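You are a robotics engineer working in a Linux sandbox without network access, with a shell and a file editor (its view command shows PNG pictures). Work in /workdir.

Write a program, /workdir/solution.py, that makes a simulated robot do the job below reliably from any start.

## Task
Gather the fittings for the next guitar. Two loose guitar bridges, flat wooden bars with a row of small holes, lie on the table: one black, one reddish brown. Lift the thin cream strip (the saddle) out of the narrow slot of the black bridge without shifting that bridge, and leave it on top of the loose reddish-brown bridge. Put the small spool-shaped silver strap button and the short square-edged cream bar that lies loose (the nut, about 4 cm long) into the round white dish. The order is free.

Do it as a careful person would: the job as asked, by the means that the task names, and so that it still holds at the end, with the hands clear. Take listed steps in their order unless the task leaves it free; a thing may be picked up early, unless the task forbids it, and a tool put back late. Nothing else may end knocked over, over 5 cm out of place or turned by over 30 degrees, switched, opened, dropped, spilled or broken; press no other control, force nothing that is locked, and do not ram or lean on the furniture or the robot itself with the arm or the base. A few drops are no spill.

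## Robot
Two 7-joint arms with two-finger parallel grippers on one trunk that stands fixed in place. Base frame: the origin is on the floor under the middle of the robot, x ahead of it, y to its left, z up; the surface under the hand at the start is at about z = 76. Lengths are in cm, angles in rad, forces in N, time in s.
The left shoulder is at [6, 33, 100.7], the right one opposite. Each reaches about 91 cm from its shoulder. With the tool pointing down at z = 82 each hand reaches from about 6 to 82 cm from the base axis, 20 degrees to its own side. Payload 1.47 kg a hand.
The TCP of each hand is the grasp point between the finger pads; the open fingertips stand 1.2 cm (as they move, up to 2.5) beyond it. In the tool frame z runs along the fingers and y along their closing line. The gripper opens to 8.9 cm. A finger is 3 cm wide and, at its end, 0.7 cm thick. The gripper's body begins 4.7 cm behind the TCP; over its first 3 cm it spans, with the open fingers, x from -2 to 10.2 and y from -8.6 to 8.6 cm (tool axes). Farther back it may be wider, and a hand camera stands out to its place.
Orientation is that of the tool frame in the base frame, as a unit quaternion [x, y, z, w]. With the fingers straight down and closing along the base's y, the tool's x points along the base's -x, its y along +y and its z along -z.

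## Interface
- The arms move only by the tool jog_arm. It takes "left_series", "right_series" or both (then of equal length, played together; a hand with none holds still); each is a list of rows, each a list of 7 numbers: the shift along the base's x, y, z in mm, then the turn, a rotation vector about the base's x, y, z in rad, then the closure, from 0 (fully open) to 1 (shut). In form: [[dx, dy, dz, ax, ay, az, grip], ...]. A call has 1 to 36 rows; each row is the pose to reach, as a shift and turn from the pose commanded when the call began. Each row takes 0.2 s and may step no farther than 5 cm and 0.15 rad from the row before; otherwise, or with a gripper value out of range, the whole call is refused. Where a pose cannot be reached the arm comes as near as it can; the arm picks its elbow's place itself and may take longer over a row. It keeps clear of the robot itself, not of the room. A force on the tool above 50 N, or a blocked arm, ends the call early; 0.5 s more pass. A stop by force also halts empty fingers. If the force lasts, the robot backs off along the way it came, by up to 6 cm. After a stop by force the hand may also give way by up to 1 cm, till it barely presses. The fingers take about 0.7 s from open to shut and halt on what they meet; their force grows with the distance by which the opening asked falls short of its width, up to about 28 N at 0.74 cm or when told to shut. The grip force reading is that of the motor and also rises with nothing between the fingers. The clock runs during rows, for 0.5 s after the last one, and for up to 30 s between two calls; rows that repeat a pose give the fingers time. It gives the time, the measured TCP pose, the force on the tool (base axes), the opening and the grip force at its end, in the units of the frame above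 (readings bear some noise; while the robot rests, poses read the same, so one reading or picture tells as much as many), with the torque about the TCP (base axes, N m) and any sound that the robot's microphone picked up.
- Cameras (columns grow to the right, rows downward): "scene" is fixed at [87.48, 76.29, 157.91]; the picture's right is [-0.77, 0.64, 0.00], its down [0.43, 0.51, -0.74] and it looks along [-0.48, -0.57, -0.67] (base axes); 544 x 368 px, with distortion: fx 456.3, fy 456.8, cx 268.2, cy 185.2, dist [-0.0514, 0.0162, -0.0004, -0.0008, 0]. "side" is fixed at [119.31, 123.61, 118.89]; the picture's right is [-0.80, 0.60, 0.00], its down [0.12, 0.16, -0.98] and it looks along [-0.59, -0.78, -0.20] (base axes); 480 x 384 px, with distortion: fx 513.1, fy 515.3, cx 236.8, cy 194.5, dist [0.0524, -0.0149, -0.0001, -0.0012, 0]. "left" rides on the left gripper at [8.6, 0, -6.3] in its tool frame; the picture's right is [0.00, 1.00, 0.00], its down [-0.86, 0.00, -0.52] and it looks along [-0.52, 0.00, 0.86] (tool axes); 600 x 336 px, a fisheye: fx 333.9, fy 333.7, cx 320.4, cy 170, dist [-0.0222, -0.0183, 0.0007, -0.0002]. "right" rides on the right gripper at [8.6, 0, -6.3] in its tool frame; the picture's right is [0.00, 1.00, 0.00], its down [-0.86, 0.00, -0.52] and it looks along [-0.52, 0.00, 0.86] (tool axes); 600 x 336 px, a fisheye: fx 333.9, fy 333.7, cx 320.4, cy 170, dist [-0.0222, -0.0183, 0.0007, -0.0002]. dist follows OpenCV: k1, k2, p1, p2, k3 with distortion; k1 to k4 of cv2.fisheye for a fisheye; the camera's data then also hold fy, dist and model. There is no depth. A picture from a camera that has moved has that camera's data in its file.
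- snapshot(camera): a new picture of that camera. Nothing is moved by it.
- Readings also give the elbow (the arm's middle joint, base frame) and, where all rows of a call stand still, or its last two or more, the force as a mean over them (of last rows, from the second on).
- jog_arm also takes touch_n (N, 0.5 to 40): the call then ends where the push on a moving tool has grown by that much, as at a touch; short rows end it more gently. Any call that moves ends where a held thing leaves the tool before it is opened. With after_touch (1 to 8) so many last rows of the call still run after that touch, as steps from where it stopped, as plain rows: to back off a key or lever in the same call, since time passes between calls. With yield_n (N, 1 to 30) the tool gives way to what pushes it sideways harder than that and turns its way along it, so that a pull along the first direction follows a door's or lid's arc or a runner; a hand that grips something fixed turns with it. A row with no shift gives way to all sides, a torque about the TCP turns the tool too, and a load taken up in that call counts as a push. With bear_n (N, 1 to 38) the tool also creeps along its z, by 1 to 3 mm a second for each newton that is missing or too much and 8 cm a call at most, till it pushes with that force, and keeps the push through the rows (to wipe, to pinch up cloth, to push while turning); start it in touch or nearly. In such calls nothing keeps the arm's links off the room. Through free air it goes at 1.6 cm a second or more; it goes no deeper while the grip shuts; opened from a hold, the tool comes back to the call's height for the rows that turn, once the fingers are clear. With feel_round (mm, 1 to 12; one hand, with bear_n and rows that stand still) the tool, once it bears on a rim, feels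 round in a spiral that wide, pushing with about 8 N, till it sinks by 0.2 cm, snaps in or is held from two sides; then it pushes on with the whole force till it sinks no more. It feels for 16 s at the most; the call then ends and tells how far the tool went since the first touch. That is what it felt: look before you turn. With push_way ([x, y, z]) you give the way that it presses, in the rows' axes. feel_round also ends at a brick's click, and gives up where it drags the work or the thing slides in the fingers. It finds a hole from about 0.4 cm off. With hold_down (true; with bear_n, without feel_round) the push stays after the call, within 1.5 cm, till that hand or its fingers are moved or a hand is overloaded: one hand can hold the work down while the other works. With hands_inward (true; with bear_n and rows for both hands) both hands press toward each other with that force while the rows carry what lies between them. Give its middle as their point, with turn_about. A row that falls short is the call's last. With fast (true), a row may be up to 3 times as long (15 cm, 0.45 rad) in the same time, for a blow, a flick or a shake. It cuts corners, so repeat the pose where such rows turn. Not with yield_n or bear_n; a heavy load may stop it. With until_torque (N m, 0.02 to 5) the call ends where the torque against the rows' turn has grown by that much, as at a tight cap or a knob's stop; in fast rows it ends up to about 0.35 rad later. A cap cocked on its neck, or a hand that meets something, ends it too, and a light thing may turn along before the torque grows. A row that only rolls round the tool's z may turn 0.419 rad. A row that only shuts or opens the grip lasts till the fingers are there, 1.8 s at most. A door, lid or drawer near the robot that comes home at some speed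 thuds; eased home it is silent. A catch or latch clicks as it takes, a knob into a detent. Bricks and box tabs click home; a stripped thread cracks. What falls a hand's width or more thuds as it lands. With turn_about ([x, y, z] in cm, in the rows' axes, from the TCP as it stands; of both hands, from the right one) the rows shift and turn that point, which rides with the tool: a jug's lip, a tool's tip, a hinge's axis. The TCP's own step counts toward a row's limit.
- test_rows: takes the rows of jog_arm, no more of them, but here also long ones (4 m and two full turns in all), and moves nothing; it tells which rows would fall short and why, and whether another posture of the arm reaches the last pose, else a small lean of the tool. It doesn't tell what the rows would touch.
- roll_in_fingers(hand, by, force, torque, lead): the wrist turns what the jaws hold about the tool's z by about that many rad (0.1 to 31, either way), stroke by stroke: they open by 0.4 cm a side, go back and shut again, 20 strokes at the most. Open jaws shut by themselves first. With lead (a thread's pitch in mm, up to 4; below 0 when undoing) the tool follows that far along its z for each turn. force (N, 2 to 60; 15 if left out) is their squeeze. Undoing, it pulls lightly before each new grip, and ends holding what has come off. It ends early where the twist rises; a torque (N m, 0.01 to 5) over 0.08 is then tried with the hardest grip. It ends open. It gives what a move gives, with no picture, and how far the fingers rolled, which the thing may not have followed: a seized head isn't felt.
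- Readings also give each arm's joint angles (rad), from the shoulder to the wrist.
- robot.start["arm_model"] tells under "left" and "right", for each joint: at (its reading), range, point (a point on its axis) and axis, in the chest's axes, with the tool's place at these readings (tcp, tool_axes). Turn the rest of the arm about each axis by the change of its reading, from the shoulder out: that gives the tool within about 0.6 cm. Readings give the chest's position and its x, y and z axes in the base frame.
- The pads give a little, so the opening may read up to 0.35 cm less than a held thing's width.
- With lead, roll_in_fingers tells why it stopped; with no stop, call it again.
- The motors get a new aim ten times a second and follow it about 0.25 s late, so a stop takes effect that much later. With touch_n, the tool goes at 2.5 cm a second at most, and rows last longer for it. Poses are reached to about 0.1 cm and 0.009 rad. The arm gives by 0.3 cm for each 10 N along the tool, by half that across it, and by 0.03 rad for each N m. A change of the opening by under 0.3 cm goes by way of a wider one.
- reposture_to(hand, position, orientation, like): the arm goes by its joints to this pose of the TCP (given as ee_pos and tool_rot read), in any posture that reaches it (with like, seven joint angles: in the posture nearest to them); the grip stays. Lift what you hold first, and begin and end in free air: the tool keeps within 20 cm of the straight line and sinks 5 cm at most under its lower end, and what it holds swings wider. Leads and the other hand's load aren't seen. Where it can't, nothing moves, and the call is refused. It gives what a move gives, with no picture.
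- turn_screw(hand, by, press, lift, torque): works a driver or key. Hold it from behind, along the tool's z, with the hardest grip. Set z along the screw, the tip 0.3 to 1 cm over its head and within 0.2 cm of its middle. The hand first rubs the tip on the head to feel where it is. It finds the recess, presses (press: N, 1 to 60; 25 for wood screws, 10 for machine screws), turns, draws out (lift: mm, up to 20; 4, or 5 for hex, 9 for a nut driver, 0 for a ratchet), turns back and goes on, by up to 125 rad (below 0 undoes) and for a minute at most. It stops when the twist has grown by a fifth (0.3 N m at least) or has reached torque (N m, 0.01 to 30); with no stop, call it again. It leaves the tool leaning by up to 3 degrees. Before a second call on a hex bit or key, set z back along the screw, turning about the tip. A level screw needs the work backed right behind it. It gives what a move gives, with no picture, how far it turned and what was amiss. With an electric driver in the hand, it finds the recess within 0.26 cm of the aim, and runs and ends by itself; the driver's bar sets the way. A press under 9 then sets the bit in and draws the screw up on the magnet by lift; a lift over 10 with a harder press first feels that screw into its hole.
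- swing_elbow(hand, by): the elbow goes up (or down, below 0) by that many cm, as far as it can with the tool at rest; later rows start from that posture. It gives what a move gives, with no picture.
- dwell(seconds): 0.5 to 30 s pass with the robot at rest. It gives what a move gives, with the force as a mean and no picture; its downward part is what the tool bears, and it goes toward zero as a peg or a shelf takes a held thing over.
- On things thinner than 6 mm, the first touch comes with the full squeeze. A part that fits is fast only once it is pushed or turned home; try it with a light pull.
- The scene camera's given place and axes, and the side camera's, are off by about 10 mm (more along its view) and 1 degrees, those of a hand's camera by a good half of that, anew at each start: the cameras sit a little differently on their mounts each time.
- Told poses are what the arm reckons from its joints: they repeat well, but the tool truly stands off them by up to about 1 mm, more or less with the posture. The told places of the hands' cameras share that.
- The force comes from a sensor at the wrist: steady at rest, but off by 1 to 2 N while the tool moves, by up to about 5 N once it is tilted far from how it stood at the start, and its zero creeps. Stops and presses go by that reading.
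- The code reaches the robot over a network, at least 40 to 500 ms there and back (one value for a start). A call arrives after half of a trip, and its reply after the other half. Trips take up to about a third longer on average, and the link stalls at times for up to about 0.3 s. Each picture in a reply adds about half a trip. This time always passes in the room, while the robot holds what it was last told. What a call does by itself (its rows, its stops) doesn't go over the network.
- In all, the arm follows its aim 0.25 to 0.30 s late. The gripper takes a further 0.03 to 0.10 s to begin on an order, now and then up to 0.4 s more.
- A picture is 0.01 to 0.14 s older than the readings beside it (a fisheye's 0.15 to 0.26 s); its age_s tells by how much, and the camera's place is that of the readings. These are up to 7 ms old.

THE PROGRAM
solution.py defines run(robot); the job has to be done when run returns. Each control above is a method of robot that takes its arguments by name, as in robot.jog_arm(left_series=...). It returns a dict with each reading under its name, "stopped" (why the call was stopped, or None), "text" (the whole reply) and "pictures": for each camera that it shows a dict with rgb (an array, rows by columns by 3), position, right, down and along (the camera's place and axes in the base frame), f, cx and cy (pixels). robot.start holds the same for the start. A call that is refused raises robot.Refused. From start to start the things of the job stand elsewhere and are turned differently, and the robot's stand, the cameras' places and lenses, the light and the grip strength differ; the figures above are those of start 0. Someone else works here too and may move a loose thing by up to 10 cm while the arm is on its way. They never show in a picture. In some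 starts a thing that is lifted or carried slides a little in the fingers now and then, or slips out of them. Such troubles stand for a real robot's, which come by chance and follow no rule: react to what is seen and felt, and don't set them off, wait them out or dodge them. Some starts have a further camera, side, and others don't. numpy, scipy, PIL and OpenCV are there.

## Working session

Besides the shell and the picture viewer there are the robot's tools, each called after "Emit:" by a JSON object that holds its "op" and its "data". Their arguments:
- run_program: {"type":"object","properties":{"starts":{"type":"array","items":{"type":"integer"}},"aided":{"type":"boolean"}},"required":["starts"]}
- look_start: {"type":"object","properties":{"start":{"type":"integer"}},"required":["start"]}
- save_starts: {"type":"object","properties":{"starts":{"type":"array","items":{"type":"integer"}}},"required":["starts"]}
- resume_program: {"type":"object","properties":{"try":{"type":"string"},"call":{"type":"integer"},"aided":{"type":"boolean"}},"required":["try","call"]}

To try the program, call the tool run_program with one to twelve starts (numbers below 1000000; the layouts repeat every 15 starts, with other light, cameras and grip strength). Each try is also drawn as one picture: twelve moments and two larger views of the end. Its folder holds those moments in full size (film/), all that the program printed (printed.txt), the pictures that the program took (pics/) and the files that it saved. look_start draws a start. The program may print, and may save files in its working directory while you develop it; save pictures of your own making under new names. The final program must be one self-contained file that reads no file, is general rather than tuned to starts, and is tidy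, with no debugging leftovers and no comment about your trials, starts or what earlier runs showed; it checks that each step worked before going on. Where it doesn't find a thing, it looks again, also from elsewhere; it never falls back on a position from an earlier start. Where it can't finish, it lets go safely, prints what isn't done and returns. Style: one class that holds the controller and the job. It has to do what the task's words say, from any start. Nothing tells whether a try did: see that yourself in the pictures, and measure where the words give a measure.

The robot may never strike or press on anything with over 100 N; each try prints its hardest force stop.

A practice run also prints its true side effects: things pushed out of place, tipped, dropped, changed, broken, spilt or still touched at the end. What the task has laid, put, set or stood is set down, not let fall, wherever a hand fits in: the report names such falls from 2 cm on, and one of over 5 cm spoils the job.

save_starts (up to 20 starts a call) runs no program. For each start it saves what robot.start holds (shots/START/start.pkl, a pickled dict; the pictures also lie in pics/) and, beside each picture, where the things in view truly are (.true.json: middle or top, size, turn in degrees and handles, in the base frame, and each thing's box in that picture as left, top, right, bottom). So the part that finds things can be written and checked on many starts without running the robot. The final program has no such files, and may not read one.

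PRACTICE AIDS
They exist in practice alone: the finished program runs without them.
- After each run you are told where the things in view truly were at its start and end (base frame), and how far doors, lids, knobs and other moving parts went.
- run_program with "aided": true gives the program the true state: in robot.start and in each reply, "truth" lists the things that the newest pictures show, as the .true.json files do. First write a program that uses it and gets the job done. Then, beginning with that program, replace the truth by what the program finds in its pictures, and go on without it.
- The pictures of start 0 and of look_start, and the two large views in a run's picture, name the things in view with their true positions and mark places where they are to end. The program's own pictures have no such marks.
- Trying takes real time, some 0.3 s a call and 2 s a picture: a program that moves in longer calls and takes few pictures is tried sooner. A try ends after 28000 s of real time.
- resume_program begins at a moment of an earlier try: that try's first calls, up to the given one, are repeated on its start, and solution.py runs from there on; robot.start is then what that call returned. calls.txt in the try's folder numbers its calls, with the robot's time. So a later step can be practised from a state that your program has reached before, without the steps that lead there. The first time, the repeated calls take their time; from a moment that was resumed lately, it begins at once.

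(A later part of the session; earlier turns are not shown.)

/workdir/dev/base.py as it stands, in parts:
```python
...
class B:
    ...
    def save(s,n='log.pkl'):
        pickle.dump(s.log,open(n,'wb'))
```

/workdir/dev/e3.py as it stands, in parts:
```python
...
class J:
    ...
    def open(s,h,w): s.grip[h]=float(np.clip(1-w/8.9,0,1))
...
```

```bash
cd /workdir; sed -n '860,$p' dev/main.py
```

```text
            heights = np.maximum(heights, height * ((along < half_length) & (across < half_width)))
        return heights

    def choose_grip(self, hand, item):
        """Across the middle if there is room; else nearer to an end or end to end, and away from grips that missed."""
        thing = self.known[item]
        length, width = BUTTON if item == "button" else BARS[thing.kind][:2]
        if thing.kind == "seated":
            ways = [(0.0, width, length, 0.0)]
        elif thing.yaw is None:
            ways = [(turn, width, width, 0.0) for turn in np.linspace(-1.2, 1.2, 5)]
        else:
            ways = [(turn, span, extent, shift * max(1.3, extent / 2 + 0.4)) for shift in np.linspace(-1, 1, 9)
                    for turn, span, extent in ((0.0, width, length), (np.pi / 2, length, width))]
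        ground = self.obstacle_heights([thing.xy], ("rosewood", "ebony"))[0]
        grips = []
        for turn, span, extent, shift in ways:
            yaw = turn + (self.aim[hand][3] if thing.yaw is None else thing.yaw)
            opening = span + (1.0 if thing.kind == "seated" or span > width else 1.4)
            xy = thing.xy + shift * axis(yaw)
            tips = [(x, side * (opening / 2 + y)) for x in (-1.5, 0, 1.5) for side in (-1, 1) for y in (0, 0.9)]
            beside = self.obstacle_heights(placed(np.r_[xy, yaw], tips)[0], OBSTACLES.keys() - {item})
            cost = 0.3 * abs(shift) + abs(turn) + 10 * (beside.max() > ground) + beside.max() + 10 * beside.mean()
            for miss in self.misses[item]:
                cost += 2 * np.exp(-(distance(xy, miss) / 2) ** 2) * np.cos(yaw - miss[3]) ** 2
            grips.append(SimpleNamespace(xy=xy, yaw=yaw, turn=turn, span=span, opening=opening, ground=ground,
                                         overhang=extent / 2 + abs(shift), cost=cost))
        return min(grips, key=lambda grip: grip.cost)

    def line_up(self, hand, item, grip):
        """Hovers with the thing between the fingers; a last look sets the line on which they close."""
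        thing = self.known[item]
        near_dish = "dish" in self.known and distance(thing.xy, self.known["dish"].xy) < 10
        z = max(thing.top + 2.0, TABLE + (DISH_HEIGHT + 0.6) * near_dish) + fingertip(grip.opening)
        yaws = [grip.yaw] if thing.yaw is None else self.yaws_for(hand, thing, grip.turn)
        self.set_opening(hand, grip.opening)
        self.fly(hand, *[np.r_[grip.xy, z, yaw] for yaw in yaws])
        view, xy, yaw = self.look(hand), grip.xy, self.aim[hand][3]
        where = (thing.xy, 1.5, thing.base - TABLE)
        found = self.find_button(view, *where) if item == "button" else self.find_bars(view, thing.kind, *where)
        found = [t for t in found if t.score > 0.25 and self.same_place(t, thing, 0.7)]
        if not found and item not in self.doubted:  # if it is seen at the same place once more, it is only hidden
            self.doubted.add(item)
            raise RuntimeError("it is no longer under the hand")
        if found and (thing.yaw is None or not grip.turn):
            again, across = max(found, key=lambda t: t.score), axis(yaw + np.pi / 2)
            xy = xy + across * ((again.xy - thing.xy) @ across)
            yaw += 0 if item == "button" else wrap(again.yaw - yaw, np.pi)
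        self.glide(hand, np.r_[xy, z, yaw])
        self.misses[item].append(self.aim[hand])
        if distance(self.aim[hand], xy) > 0.3:
            raise RuntimeError("it lies out of reach")

    def pick(self, hand, item):
        thing, grip = self.known[item], self.choose_grip(hand, item)
        self.line_up(hand, item, grip)
        seated, tip = thing.kind == "seated", fingertip(grip.opening)
        expected = (thing.base if seated else TABLE) + tip
        z = self.feel_down(hand, expected)
        if z is None or z > expected + grip.ground + min(thing.top - thing.base + 0.2, 1.1):
            raise RuntimeError("the fingers did not come down beside it")
        stretch = fingertip(np.clip(1.76, grip.span, grip.opening)) - tip  # the closing fingers reach farther
        gap = 0.02 if item == "saddle" else 0.08
        self.jog(hand, [self.aim[hand] + (0, 0, stretch + gap, 0)])
        self.set_opening(hand, grip.span - 1.6, wait=True)
        if self.opening(hand) < 0.15 or abs(self.opening(hand) - grip.span) > 0.85:  # a bar may roll over as they close
            self.set_opening(hand, grip.opening, wait=True)
            raise RuntimeError("the fingers did not close on it")
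        self.set_opening(hand, 0)

        self.handled.add(item)
        self.doubted.discard(item)
        self.misses[item].clear()
        below = gap + (0.55 if seated else 0)
        self.held = SimpleNamespace(
            item=item, hand=hand, thing=thing, width=self.opening(hand), turn=grip.turn, overhang=grip.overhang,
            below=below, drop=fingertip(grip.span) + below, ahead=(thing.xy - grip.xy) @ axis(self.aim[hand][3]))
        self.rise(hand, self.aim[hand][2] + 0.8, speed=0.2)
        self.rise(hand, TABLE + CARRY_GAP + self.held.drop, speed=1.0)
        if seated:
            self.known["ebony"] = thing
            view = self.look(hand)
            if self.hole_row(view, thing, self.aim[hand][2] - z) > self.hole_row(view, thing) + 0.5:
                self.feel_down(hand, z)
                self.release(thing.base)
                raise LookupError("the black bridge comes up with the saddle")

    def carry(self, xy, yaws, short_by):
        """Takes the load, low over the table, till the hand is so much short of xy."""
        held = self.held
        z = TABLE + CARRY_GAP + held.drop
        corners = self.carry_route(held.hand, xy, avoid_dish=GOALS[held.item] != "dish")
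        options = [np.r_[xy - short_by * axis(yaw), z, yaw] for yaw in yaws]
        self.travel(held.hand, options, lambda pose: [np.r_[corner, z] for corner in corners], speed=1.5)

    def release(self, base):
        held, self.held = self.held, None
        hand, height = held.hand, held.thing.top - held.thing.base
        kind = "upright" if held.thing.kind == "seated" else held.thing.kind
        x, y, z, yaw = self.aim[hand]
        self.known[held.item] = SimpleNamespace(kind=kind, xy=(x, y) + held.ahead * axis(yaw), yaw=yaw + held.turn,
                                                base=base, top=base + height, score=0)
        self.set_opening(hand, self.opening(hand) + (1.0 if held.item == "saddle" else 0.45), wait=True)
        self.rise(hand, max(z + 2, TABLE + 7.5), speed=0.7)

    def set_down(self, xy, yaw, base, leeway):
        """Lowers the load till it rests and lets go; not if it meets something more than leeway too high."""
        held = self.held
        hand, expected = held.hand, base + held.drop
        travel_z = self.aim[hand][2]
        self.glide(hand, np.r_[xy - held.ahead * axis(yaw), travel_z, yaw], speed=1.0)
        z = self.feel_down(hand, expected)
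        if z is not None and held.item == "saddle" and expected + 0.3 < z < expected + 2:
            z = self.feel_down(hand, expected, force=8)  # rights a strip that has tilted in the fingers
        if z is None or z > expected + leeway:
            self.rise(hand, travel_z, speed=1.0)
            return False
        self.release(base)
        return True

    def set_aside(self, hands):
        """Puts the load on a free part of the bench, to be taken again with a better grip or by the other hand."""
        hand = self.held.hand
        for _ in range(3):
            xy = self.free_spot(self.aim[hand], hands)
            self.carry(xy, [self.easy_yaw(hand, xy)], self.held.ahead)
            if self.set_down(xy, self.aim[hand][3], TABLE, 0.8):
                return
            self.known[f"obstacle {len(self.known)}"] = SimpleNamespace(xy=xy, yaw=None)
        raise RuntimeError("no free place to put it")

    def place_in(self, goal):
        """Where and along which line the load is to lie; in the dish, the two parts go side by side."""
        if self.held.item == "saddle":
            return goal.xy, goal.yaw + self.held.turn
        side = next(iter(self.in_dish.values()), self.easy_yaw(self.held.hand, goal.xy) + np.pi / 2)
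        return goal.xy + (0.5 if self.held.item == "nut" else 0.3) * axis(side), side - np.pi / 2

    def place(self):
        item, hand = self.held.item, self.held.hand
        name = GOALS[item]
        base, leeway = (TABLE + DISH_FLOOR, 1.7) if name == "dish" else (TABLE + ROSEWOOD_TOP, 0.8)
        fits = item == "saddle" or (self.held.width < 2.6 and abs(self.held.ahead) < 0.6)
        refusals, sighting = 0, None
        for _ in range(8):
            goal = self.known[name]
            if not fits or refusals > 1 or not self.reaches(hand, goal.xy):
                break
            xy, yaw = self.place_in(goal)
            self.carry(xy, [yaw, yaw + np.pi], short_by=3.0 if name == "rosewood" else 0.0)
            found = self.find(name, self.look(hand), goal.xy, 12)
            if found and (found[0].score > SURE or self.same_place(found[0], goal, 1.2)):
                self.known[name] = found[0]
            else:
                self.locate(name)
            earlier, sighting = sighting, self.known[name]
            if earlier and self.same_place(sighting, earlier, 0.5):  # two looks in a row agree: it is at rest
                xy, yaw = self.place_in(sighting)
                if self.set_down(xy, self.aim[hand][3] + wrap(yaw - self.aim[hand][3], np.pi), base, leeway):
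                    return
                refusals += 1
        self.set_aside([hand] if self.reaches(hand, self.known[name].xy) else HANDS)

    # ------------------------------------------------------------------ the job

    def arrived(self, item):
        """Looks whether the item lies where it is to end."""
        _, view = self.locate(GOALS[item])
        goal = self.known[GOALS[item]]
        if GOALS[item] == "dish":
            self.in_dish = self.dish_contents(view, goal)
            return item in self.in_dish
        for thing in [t for kind in ("upright", "flat") for t in self.find_bars(view, kind, goal.xy, 3, ROSEWOOD_TOP)]:
            ends = placed(np.r_[thing.xy, thing.yaw], [(-3.4, 0), (3.4, 0)])[0] - goal.xy
            if thing.score > SURE and (abs(placed([0, 0, -goal.yaw], ends)) < (6.5, 1.7)).all():
                return True
        return False

    def let_go(self):
        """Sets down whatever is still held: on a free place or, failing that, where the hand is."""
        if self.held:
            with suppress(RuntimeError, self.robot.Refused):
                self.set_aside([self.held.hand])
        if self.held:
            self.feel_down(self.held.hand, TABLE + self.held.drop)
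            self.release(TABLE)

    def deliver(self, item):
        name = GOALS[item]
        for attempts_left in range(12, -1, -1):
            try:
                if self.held:
                    self.set_aside([self.held.hand])
                if name not in self.known:
                    self.locate(name)
                if item in self.handled and self.arrived(item):
                    return True
                if attempts_left:
                    hand, _ = self.locate(item)
                    self.pick(hand, item)
                    self.place()
            except (RuntimeError, self.robot.Refused) as trouble:
                print(f"{item}: {trouble}; trying again")
            except LookupError as trouble:
                print(f"{item}: {trouble}")
                break
        return False

    def run(self):
        done = dict.fromkeys(GOALS, False)
        try:
            self.take_hand("right")
            for name in ("dish", "rosewood", "nut", "button"):
                for thing in self.candidates(name, self.overview["right"])[:1]:
                    self.known[name] = thing
            for item in ("nut", "button", "saddle", "nut", "button"):  # the dish is checked again at the end
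                done[item] = self.deliver(item)
                self.let_go()
        except Exception as trouble:  # whatever it was, the hands are still cleared
            print(f"stopped: {trouble!r}")
        for step in (self.let_go, lambda: self.park("left"), lambda: self.park("right")):
            try:
                step()
            except (RuntimeError, self.robot.Refused) as trouble:
                print(f"while clearing the hands: {trouble}")
        undone = [f"the {item} is not {'in the dish' if GOALS[item] == 'dish' else 'on the rosewood bridge'}"
                  for item in GOALS if not done[item]]
        print("Not done: " + "; ".join(undone) if undone else "All three fittings are in place.")


def run(robot):
    FittingsJob(robot).run()
```

```bash
cd /workdir; cp dev/main.py solution.py; python -c "import ast;ast.parse(open('solution.py').read())"; grep -n -i -E "truth|open\(|pickle|imwrite" solution.py; md5sum solution.py dev/main.py
```

```text
806105ab8d51bba709090cb2f68b9756  solution.py
806105ab8d51bba709090cb2f68b9756  dev/main.py
```

Emit:
{"op": "run_program", "data": {"starts": [105,106,107,108,109,110,111,112], "aided": false}}

```text
start 105: the program ran to its end; ended at 209 s after 120 calls; force stops 0; side effects: none; picture: runs/015_start105/film.png
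truly, at the start (base frame, cm): bone saddle middle [74.2, 20.3, 77.1], turned -33.0 degrees; rosewood bridge middle [52.4, -10.7, 76.4], turned 109.0 degrees; strap button middle [35.8, 1.4, 76.7], turned 110.0 degrees; glue dish middle [63.2, -6.0, 77.7], turned 69.0 degrees; bone nut middle [43.5, -24.6, 76.3], turned -98.0 degrees; ebony bridge middle [73.9, 19.7, 76.7], turned -33.0 degrees; notebook cover middle [69.0, 62.9, 77.0], turned to -0.0 degrees (shut 0.0, open 170.0); black notebook middle [69.0, 62.9, 76.5], turned 8.0 degrees
truly, at the end (base frame, cm): bone saddle middle [52.5, -11.1, 77.3], turned 109.0 degrees; rosewood bridge middle [52.4, -10.7, 76.4], turned 109.0 degrees; strap button middle [62.5, -6.0, 77.5], turned 96.0 degrees; glue dish middle [63.1, -6.0, 77.7], turned 69.0 degrees; bone nut middle [63.9, -5.8, 77.1], turned -85.0 degrees; ebony bridge middle [73.8, 19.7, 76.7], turned -33.0 degrees; notebook cover middle [69.0, 62.9, 77.0], turned to -0.0 degrees (shut 0.0, open 170.0); black notebook middle [69.0, 62.9, 76.5], turned 8.0 degrees; moisture meter key middle [71.6, -70.4, 78.2], slid to -0.0 (shut 0.0, open 0.2); moisture meter middle [72.1, -68.5, 77.1], turned 75.0 degrees; glue brush middle [68.5, -49.0, 76.8], turned 92.0 degrees; beeswax block middle [82.0, -64.0, 77.0], turned 60.0 degrees; felt buffing block middle [82.0, -74.0, 77.5], turned 20.0 degrees
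truly, parts that move: notebook cover turns from 0 (shut) to 170 (open) degrees: -0 at the start, -0 to -0 on the way, -0 at the end; moisture meter key slides from 0 (shut) to 2 (open) mm: -0 at the start, -0 to -0 on the way, -0 at the end
All three fittings are in place.

start 106: the program ran to its end; ended at 296 s after 169 calls; force stops 0; side effects: none; picture: runs/015_start106/film.png
truly, at the start (base frame, cm): bone saddle middle [69.2, 10.3, 77.1], turned -33.0 degrees; rosewood bridge middle [35.8, -19.1, 76.4], turned -112.0 degrees; strap button middle [38.4, -2.6, 76.7], turned 70.0 degrees; glue dish middle [46.1, -25.8, 77.7], turned 178.0 degrees; bone nut middle [32.1, -0.5, 76.3], turned 138.0 degrees; ebony bridge middle [68.9, 9.7, 76.7], turned -33.0 degrees; notebook cover middle [64.0, 52.9, 77.0], turned to -0.0 degrees (shut 0.0, open 170.0); black notebook middle [64.0, 52.9, 76.5], turned 8.0 degrees
truly, at the end (base frame, cm): bone saddle middle [35.8, -19.1, 77.3], turned -112.0 degrees; rosewood bridge middle [35.8, -19.1, 76.4], turned -112.0 degrees; strap button middle [46.9, -25.6, 77.5], turned 96.0 degrees; glue dish middle [46.1, -25.8, 77.7], turned 179.0 degrees; bone nut middle [45.4, -26.0, 77.1], turned 95.0 degrees; ebony bridge middle [68.9, 9.7, 76.7], turned -33.0 degrees; glue brush middle [63.5, -59.0, 76.8], turned 92.0 degrees; notebook cover middle [64.0, 52.9, 77.0], turned to -0.0 degrees (shut 0.0, open 170.0); black notebook middle [64.0, 52.9, 76.5], turned 8.0 degrees; moisture meter key middle [66.6, -80.4, 78.2], slid to -0.0 (shut 0.0, open 0.2); moisture meter middle [67.1, -78.5, 77.1], turned 75.0 degrees; beeswax block middle [77.0, -74.0, 77.0], turned 60.0 degrees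; felt buffing block middle [77.0, -84.0, 77.5], turned 20.0 degrees
truly, parts that move: notebook cover turns from 0 (shut) to 170 (open) degrees: -0 at the start, -0 to -0 on the way, -0 at the end; moisture meter key slides from 0 (shut) to 2 (open) mm: -0 at the start, -0 to -0 on the way, -0 at the end
saddle: it slipped out of the fingers; trying again
saddle: it slipped out of the fingers; trying again
saddle: the left hand fell short of its pose; trying again
All three fittings are in place.

start 107: the program ran to its end; ended at 195 s after 120 calls; force stops 0; side effects: none; picture: runs/015_start107/film.png
truly, at the start (base frame, cm): bone saddle middle [69.2, 20.3, 77.1], turned -33.0 degrees; rosewood bridge middle [39.3, 8.5, 76.4], turned 166.0 degrees; strap button middle [40.9, -7.4, 76.7], turned 60.0 degrees; glue dish middle [33.5, -24.8, 77.7], turned -174.0 degrees; bone nut middle [48.0, -27.5, 76.3], turned -103.0 degrees; ebony bridge middle [68.9, 19.7, 76.7], turned -33.0 degrees; paper note middle [64.8, 8.3, 76.2], its own corners [[62.8, 2.9, 76.0], [69.9, 5.8, 76.1], [66.7, 13.6, 76.3], [59.6, 10.8, 76.0]], 100% lying open; pebble middle [70.1, 9.7, 76.9], turned 50.0 degrees; bridge pin middle [74.0, 9.7, 76.6], turned 25.0 degrees; pebble middle [76.8, 11.9, 76.9], turned 0.0 degrees
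truly, at the end (base frame, cm): bone saddle middle [39.6, 8.3, 77.3], turned 166.0 degrees; rosewood bridge middle [39.3, 8.5, 76.4], turned 166.0 degrees; strap button middle [33.0, -24.6, 77.5], turned 87.0 degrees; glue dish middle [33.5, -24.8, 77.7], turned -174.0 degrees; bone nut middle [34.3, -24.8, 77.1], turned -94.0 degrees; ebony bridge middle [68.9, 19.7, 76.7], turned -33.0 degrees; notebook cover middle [64.0, 62.9, 77.0], turned to -0.0 degrees (shut 0.0, open 170.0); black notebook middle [64.0, 62.9, 76.5], turned 8.0 degrees; moisture meter key middle [66.6, -70.4, 78.2], slid to -0.0 (shut 0.0, open 0.2); moisture meter middle [67.1, -68.5, 77.1], turned 75.0 degrees; glue brush middle [63.5, -49.0, 76.8], turned 92.0 degrees; beeswax block middle [77.0, -64.0, 77.0], turned 60.0 degrees; felt buffing block middle [77.0, -74.0, 77.5], turned 20.0 degrees
truly, parts that move: notebook cover turns from 0 (shut) to 170 (open) degrees: -0 at the start, -0 to -0 on the way, -0 at the end; moisture meter key slides from 0 (shut) to 2 (open) mm: -0 at the start, -0 to -0 on the way, -0 at the end
All three fittings are in place.

start 108: the program ran to its end; ended at 188 s after 120 calls; force stops 0; side effects: none; picture: runs/015_start108/film.png
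truly, at the start (base frame, cm): bone saddle middle [74.2, 15.3, 77.1], turned -33.0 degrees; rosewood bridge middle [50.6, 2.9, 76.4], turned 16.0 degrees; strap button middle [42.0, -29.0, 76.7], turned -100.0 degrees; glue dish middle [55.0, -27.3, 77.7], turned 33.0 degrees; bone nut middle [60.7, -18.8, 76.3], turned 59.0 degrees; ebony bridge middle [73.9, 14.7, 76.7], turned -33.0 degrees; notebook cover middle [69.0, 57.9, 77.0], turned to -0.0 degrees (shut 0.0, open 170.0); black notebook middle [69.0, 57.9, 76.5], turned 8.0 degrees
truly, at the end (base frame, cm): bone saddle middle [50.7, 3.1, 77.3], turned -164.0 degrees; rosewood bridge middle [50.6, 2.9, 76.4], turned 16.0 degrees; strap button middle [54.6, -27.0, 77.5], turned -127.0 degrees; glue dish middle [55.1, -27.4, 77.7], turned 33.0 degrees; bone nut middle [56.0, -27.9, 77.1], turned 52.0 degrees; ebony bridge middle [73.9, 14.8, 76.7], turned -33.0 degrees; notebook cover middle [69.0, 57.9, 77.0], turned to -0.0 degrees (shut 0.0, open 170.0); glue brush middle [68.5, -54.0, 76.8], turned 92.0 degrees; moisture meter key middle [71.6, -75.4, 78.2], slid to -0.0 (shut 0.0, open 0.2); moisture meter middle [72.1, -73.5, 77.1], turned 75.0 degrees; beeswax block middle [82.0, -69.0, 77.0], turned 60.0 degrees
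truly, parts that move: notebook cover turns from 0 (shut) to 170 (open) degrees: -0 at the start, -0 to -0 on the way, -0 at the end; moisture meter key slides from 0 (shut) to 2 (open) mm: -0 at the start, -0 to -0 on the way, -0 at the end
All three fittings are in place.

start 109: the program ran to its end; ended at 187 s after 119 calls; force stops 0; side effects: none; picture: runs/015_start109/film.png
truly, at the start (base frame, cm): bone saddle middle [74.2, 20.3, 77.1], turned -33.0 degrees; rosewood bridge middle [55.0, 9.9, 76.4], turned -180.0 degrees; strap button middle [61.4, -14.9, 76.7], turned -126.0 degrees; glue dish middle [54.4, 2.3, 77.7], turned -15.0 degrees; bone nut middle [46.7, -30.9, 76.3], turned 49.0 degrees; ebony bridge middle [73.9, 19.7, 76.7], turned -33.0 degrees; notebook cover middle [69.0, 62.9, 77.0], turned to -0.0 degrees (shut 0.0, open 170.0); black notebook middle [69.0, 62.9, 76.5], turned 8.0 degrees
truly, at the end (base frame, cm): bone saddle middle [55.6, 9.7, 77.3], turned -179.0 degrees; rosewood bridge middle [55.0, 9.9, 76.4], turned -180.0 degrees; strap button middle [54.0, 2.5, 77.5], turned -97.0 degrees; glue dish middle [54.4, 2.3, 77.7], turned -15.0 degrees; bone nut middle [55.3, 2.2, 77.1], turned 84.0 degrees; ebony bridge middle [73.8, 19.7, 76.7], turned -33.0 degrees; notebook cover middle [69.0, 62.9, 77.0], turned to -0.0 degrees (shut 0.0, open 170.0); black notebook middle [69.0, 62.9, 76.5], turned 8.0 degrees; moisture meter key middle [71.6, -70.4, 78.2], slid to -0.0 (shut 0.0, open 0.2); moisture meter middle [72.1, -68.5, 77.1], turned 75.0 degrees; glue brush middle [68.5, -49.0, 76.8], turned 92.0 degrees; beeswax block middle [82.0, -64.0, 77.0], turned 60.0 degrees; felt buffing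 block middle [82.0, -74.0, 77.5], turned 20.0 degrees
truly, parts that move: notebook cover turns from 0 (shut) to 170 (open) degrees: -0 at the start, -0 to -0 on the way, -0 at the end; moisture meter key slides from 0 (shut) to 2 (open) mm: -0 at the start, -0 to -0 on the way, -0 at the end
All three fittings are in place.

start 110: the program ran to its end; ended at 211 s after 120 calls; force stops 0; side effects: none; picture: runs/015_start110/film.png
truly, at the start (base frame, cm): bone saddle middle [69.2, 15.3, 77.1], turned -33.0 degrees; rosewood bridge middle [43.2, -2.6, 76.4], turned -109.0 degrees; strap button middle [30.1, -14.7, 76.7], turned 167.0 degrees; glue dish middle [42.1, -25.6, 77.7], turned 15.0 degrees; bone nut middle [55.3, -33.2, 76.3], turned 29.0 degrees; ebony bridge middle [68.9, 14.7, 76.7], turned -33.0 degrees; paper note middle [64.8, 3.3, 76.2], its own corners [[62.8, -2.1, 76.0], [69.9, 0.8, 76.1], [66.7, 8.6, 76.3], [59.6, 5.8, 76.0]], 100% lying open; pebble middle [70.1, 4.7, 76.9], turned 50.0 degrees; bridge pin middle [74.0, 4.7, 76.6], turned 25.0 degrees; pebble middle [76.8, 6.9, 76.9], turned 0.0 degrees; bridge pin middle [79.8, 6.2, 76.6], turned 12.0 degrees
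truly, at the end (base frame, cm): bone saddle middle [43.1, -2.6, 77.3], turned -108.0 degrees; rosewood bridge middle [43.2, -2.6, 76.4], turned -109.0 degrees; strap button middle [41.9, -25.2, 77.5], turned -139.0 degrees; glue dish middle [42.3, -25.7, 77.7], turned 14.0 degrees; bone nut middle [43.0, -26.5, 77.1], turned 42.0 degrees; ebony bridge middle [68.8, 14.7, 76.7], turned -33.0 degrees; notebook cover middle [64.0, 57.9, 77.0], turned to -0.0 degrees (shut 0.0, open 170.0); black notebook middle [64.0, 57.9, 76.5], turned 8.0 degrees; glue brush middle [63.5, -54.0, 76.8], turned 92.0 degrees; moisture meter key middle [66.6, -75.4, 78.2], slid to -0.0 (shut 0.0, open 0.2); moisture meter middle [67.1, -73.5, 77.1], turned 75.0 degrees; beeswax block middle [77.0, -69.0, 77.0], turned 60.0 degrees; felt buffing block middle [77.0, -79.0, 77.5], turned 20.0 degrees
truly, parts that move: notebook cover turns from 0 (shut) to 170 (open) degrees: -0 at the start, -0 to -0 on the way, -0 at the end; moisture meter key slides from 0 (shut) to 2 (open) mm: -0 at the start, -0 to -0 on the way, -0 at the end
All three fittings are in place.

start 111: the program ran to its end; ended at 228 s after 120 calls; force stops 0; side effects: none; picture: runs/015_start111/film.png
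truly, at the start (base frame, cm): bone saddle middle [74.2, 20.3, 77.1], turned -33.0 degrees; rosewood bridge middle [48.6, 5.7, 76.4], turned -80.0 degrees; strap button middle [41.5, 8.6, 76.7], turned 95.0 degrees; glue dish middle [57.8, -12.1, 77.7], turned -139.0 degrees; bone nut middle [40.0, -8.7, 76.3], turned -31.0 degrees; ebony bridge middle [73.9, 19.7, 76.7], turned -33.0 degrees; paper note middle [69.8, 8.3, 76.2], its own corners [[67.8, 2.9, 76.0], [74.9, 5.8, 76.1], [71.7, 13.6, 76.3], [64.6, 10.8, 76.0]], 100% lying open
truly, at the end (base frame, cm): bone saddle middle [48.6, 5.9, 77.3], turned -80.0 degrees; rosewood bridge middle [48.6, 5.7, 76.4], turned -80.0 degrees; strap button middle [58.4, -11.8, 77.5], turned 136.0 degrees; glue dish middle [58.1, -11.9, 77.7], turned -137.0 degrees; bone nut middle [57.4, -12.7, 77.1], turned -43.0 degrees; ebony bridge middle [73.9, 19.7, 76.7], turned -33.0 degrees; notebook cover middle [69.0, 62.9, 77.0], turned to -0.0 degrees (shut 0.0, open 170.0); black notebook middle [69.0, 62.9, 76.5], turned 8.0 degrees; moisture meter key middle [71.6, -70.4, 78.2], slid to -0.0 (shut 0.0, open 0.2); glue brush middle [68.5, -49.0, 76.8], turned 92.0 degrees; moisture meter middle [72.1, -68.5, 77.1], turned 75.0 degrees; beeswax block middle [82.0, -64.0, 77.0], turned 60.0 degrees; felt buffing block middle [82.0, -74.0, 77.5], turned 20.0 degrees
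truly, parts that move: notebook cover turns from 0 (shut) to 170 (open) degrees: -0 at the start, -0 to -0 on the way, -0 at the end; moisture meter key slides from 0 (shut) to 2 (open) mm: -0 at the start, -0 to -0 on the way, -0 at the end
All three fittings are in place.

start 112: the program ran to its end; ended at 238 s after 120 calls; force stops 0; side effects: none; picture: runs/015_start112/film.png
truly, at the start (base frame, cm): bone saddle middle [69.2, 15.3, 77.1], turned -33.0 degrees; rosewood bridge middle [47.4, 3.6, 76.4], turned -2.0 degrees; strap button middle [50.0, -6.5, 76.7], turned -28.0 degrees; glue dish middle [58.4, -34.0, 77.7], turned -20.0 degrees; bone nut middle [42.9, -7.7, 76.3], turned -142.0 degrees; ebony bridge middle [68.9, 14.7, 76.7], turned -33.0 degrees; paper note middle [64.8, 3.3, 76.2], its own corners [[62.8, -2.1, 76.0], [69.9, 0.8, 76.1], [66.7, 8.6, 76.3], [59.6, 5.8, 76.0]], 100% lying open
truly, at the end (base frame, cm): bone saddle middle [47.6, 3.4, 77.3], turned 178.0 degrees; rosewood bridge middle [47.4, 3.6, 76.4], turned -2.0 degrees; strap button middle [58.5, -33.6, 77.5], turned 4.0 degrees; glue dish middle [58.4, -33.9, 77.7], turned -20.0 degrees; bone nut middle [58.6, -34.8, 77.1], turned -176.0 degrees; ebony bridge middle [68.8, 14.7, 76.7], turned -33.0 degrees; notebook cover middle [64.0, 57.9, 77.0], turned to -0.0 degrees (shut 0.0, open 170.0); black notebook middle [64.0, 57.9, 76.5], turned 8.0 degrees; glue brush middle [63.5, -54.0, 76.8], turned 92.0 degrees; moisture meter key middle [66.6, -75.4, 78.2], slid to -0.0 (shut 0.0, open 0.2); moisture meter middle [67.1, -73.5, 77.1], turned 75.0 degrees; beeswax block middle [77.0, -69.0, 77.0], turned 60.0 degrees; felt buffing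 block middle [77.0, -79.0, 77.5], turned 20.0 degrees
truly, parts that move: notebook cover turns from 0 (shut) to 170 (open) degrees: -0 at the start, -0 to -0 on the way, -0 at the end; moisture meter key slides from 0 (shut) to 2 (open) mm: -0 at the start, -0 to -0 on the way, -0 at the end
All three fittings are in place.
```

View /workdir/runs/015_start106/film.png

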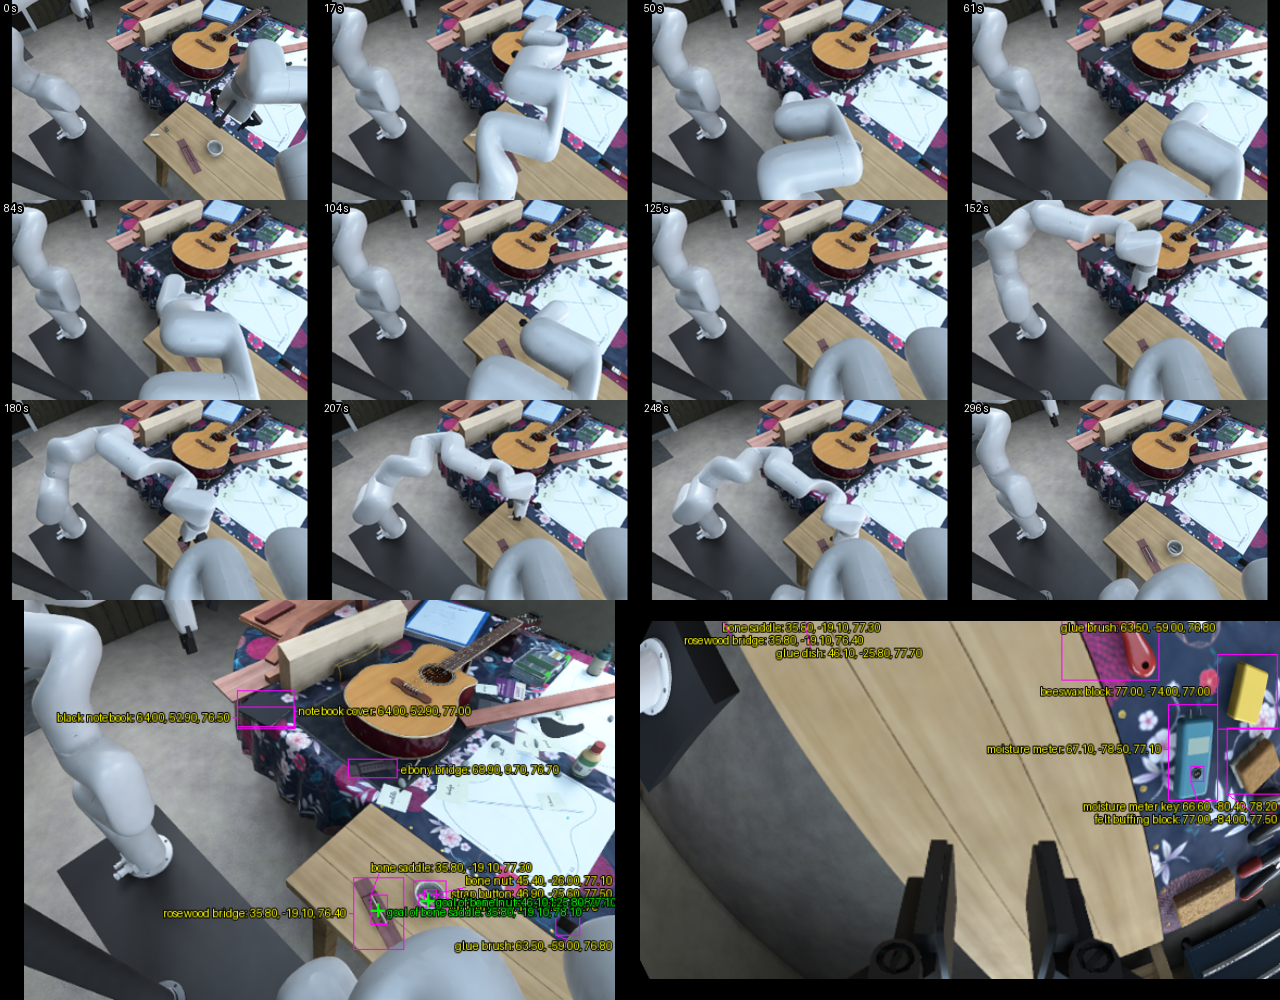

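```bash
cd /workdir/runs/015_start106; ls; ls pics | grep png | tr '\n' ' '; echo; cut -c1-220 calls.txt | sed -n '75,170p'
```

```text
calls.txt
film
film.png
pics
printed.txt
solution.py
000_left.png 000_right.png 000_scene.png 000_side.png 007_right.png 010_right.png 014_right.png 018_right.png 023_right.png 026_right.png 038_right.png 041_right.png 050_right.png 054_right.png 057_right.png 069_right.png 072_right.png 082_right.png 089_left.png 093_left.png 097_left.png 100_left.png 104_left.png 107_left.png 116_left.png 122_left.png 125_left.png 129_left.png 133_left.png 146_left.png 149_left.png 152_left.png 158_left.png 161_left.png 164_left.png 174_left.png 177_left.png 185_left.png 193_right.png 196_right.png 
75 135.4 s snapshot
76 135.8 s test_rows
77 139.8 s jog_arm
78 140.2 s snapshot
79 140.6 s test_rows
80 145.4 s jog_arm
81 145.7 s snapshot
82 151.9 s test_rows
83 156.5 s jog_arm
84 156.7 s snapshot
85 157.7 s test_rows
86 159.5 s jog_arm
87 159.8 s snapshot
88 161.3 s jog_arm
89 165.5 s jog_arm
90 166.5 s jog_arm
91 167.7 s jog_arm
92 169.3 s jog_arm
93 170.8 s jog_arm
94 171.1 s snapshot
95 171.6 s test_rows
96 175.1 s jog_arm
97 175.4 s test_rows
98 179.8 s jog_arm
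99 180.2 s snapshot
100 181.1 s test_rows
101 185.2 s jog_arm
102 185.4 s snapshot
103 187.0 s test_rows
104 193.2 s jog_arm
105 193.5 s snapshot
106 197.0 s jog_arm
107 199.1 s reposture_to
108 201.4 s jog_arm
109 201.7 s snapshot
110 203.2 s jog_arm
111 207.4 s jog_arm
112 208.4 s jog_arm
113 209.6 s jog_arm
114 211.2 s jog_arm
115 212.9 s jog_arm
116 213.2 s test_rows
117 216.6 s jog_arm
118 217.0 s test_rows
119 219.0 s jog_arm
120 219.3 s snapshot
121 220.2 s test_rows
122 221.4 s jog_arm
123 221.7 s snapshot
124 223.3 s test_rows
125 226.5 s jog_arm
126 226.8 s snapshot
127 227.9 s test_rows
128 229.6 s jog_arm
129 229.8 s test_rows
130 233.3 s jog_arm
131 233.5 s snapshot
132 234.4 s test_rows
133 237.8 s jog_arm
134 238.1 s snapshot
135 239.3 s test_rows
136 241.0 s jog_arm
137 241.3 s snapshot
138 242.9 s jog_arm
139 248.2 s jog_arm
140 249.3 s jog_arm
141 250.5 s jog_arm
142 252.2 s jog_arm
143 253.8 s jog_arm
144 254.1 s test_rows
145 256.9 s jog_arm
146 257.2 s snapshot
147 258.1 s test_rows
148 259.4 s jog_arm
149 259.6 s snapshot
150 261.7 s jog_arm
151 266.2 s jog_arm
152 267.4 s jog_arm
153 269.4 s jog_arm
154 269.7 s test_rows
155 271.6 s jog_arm
156 271.9 s snapshot
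157 273.9 s jog_arm
158 274.2 s test_rows
159 281.7 s jog_arm
160 282.9 s jog_arm
161 285.3 s reposture_to
162 287.0 s jog_arm
163 287.3 s snapshot
164 287.9 s test_rows
165 289.1 s jog_arm
166 289.4 s snapshot
167 290.9 s jog_arm
168 291.2 s test_rows
169 295.5 s jog_arm
```

```bash
cd /workdir/runs/015_start106/pics; python -c "
from PIL import Image, ImageDraw
ns=['107','116','122','125','129','133','146','149','152','158','161','164','174','177','185']
W,H=500,280
m=Image.new('RGB',(W*3,H*5))
for k,n in enumerate(ns):
    im=Image.open(f'{n}_left.png').convert('RGB').resize((W,H)); ImageDraw.Draw(im).text((4,4),n,fill='yellow'); m.paste(im,(k%3*W,k//3*H))
m.save('/tmp/m.png')"
```

```text
(no output)
```

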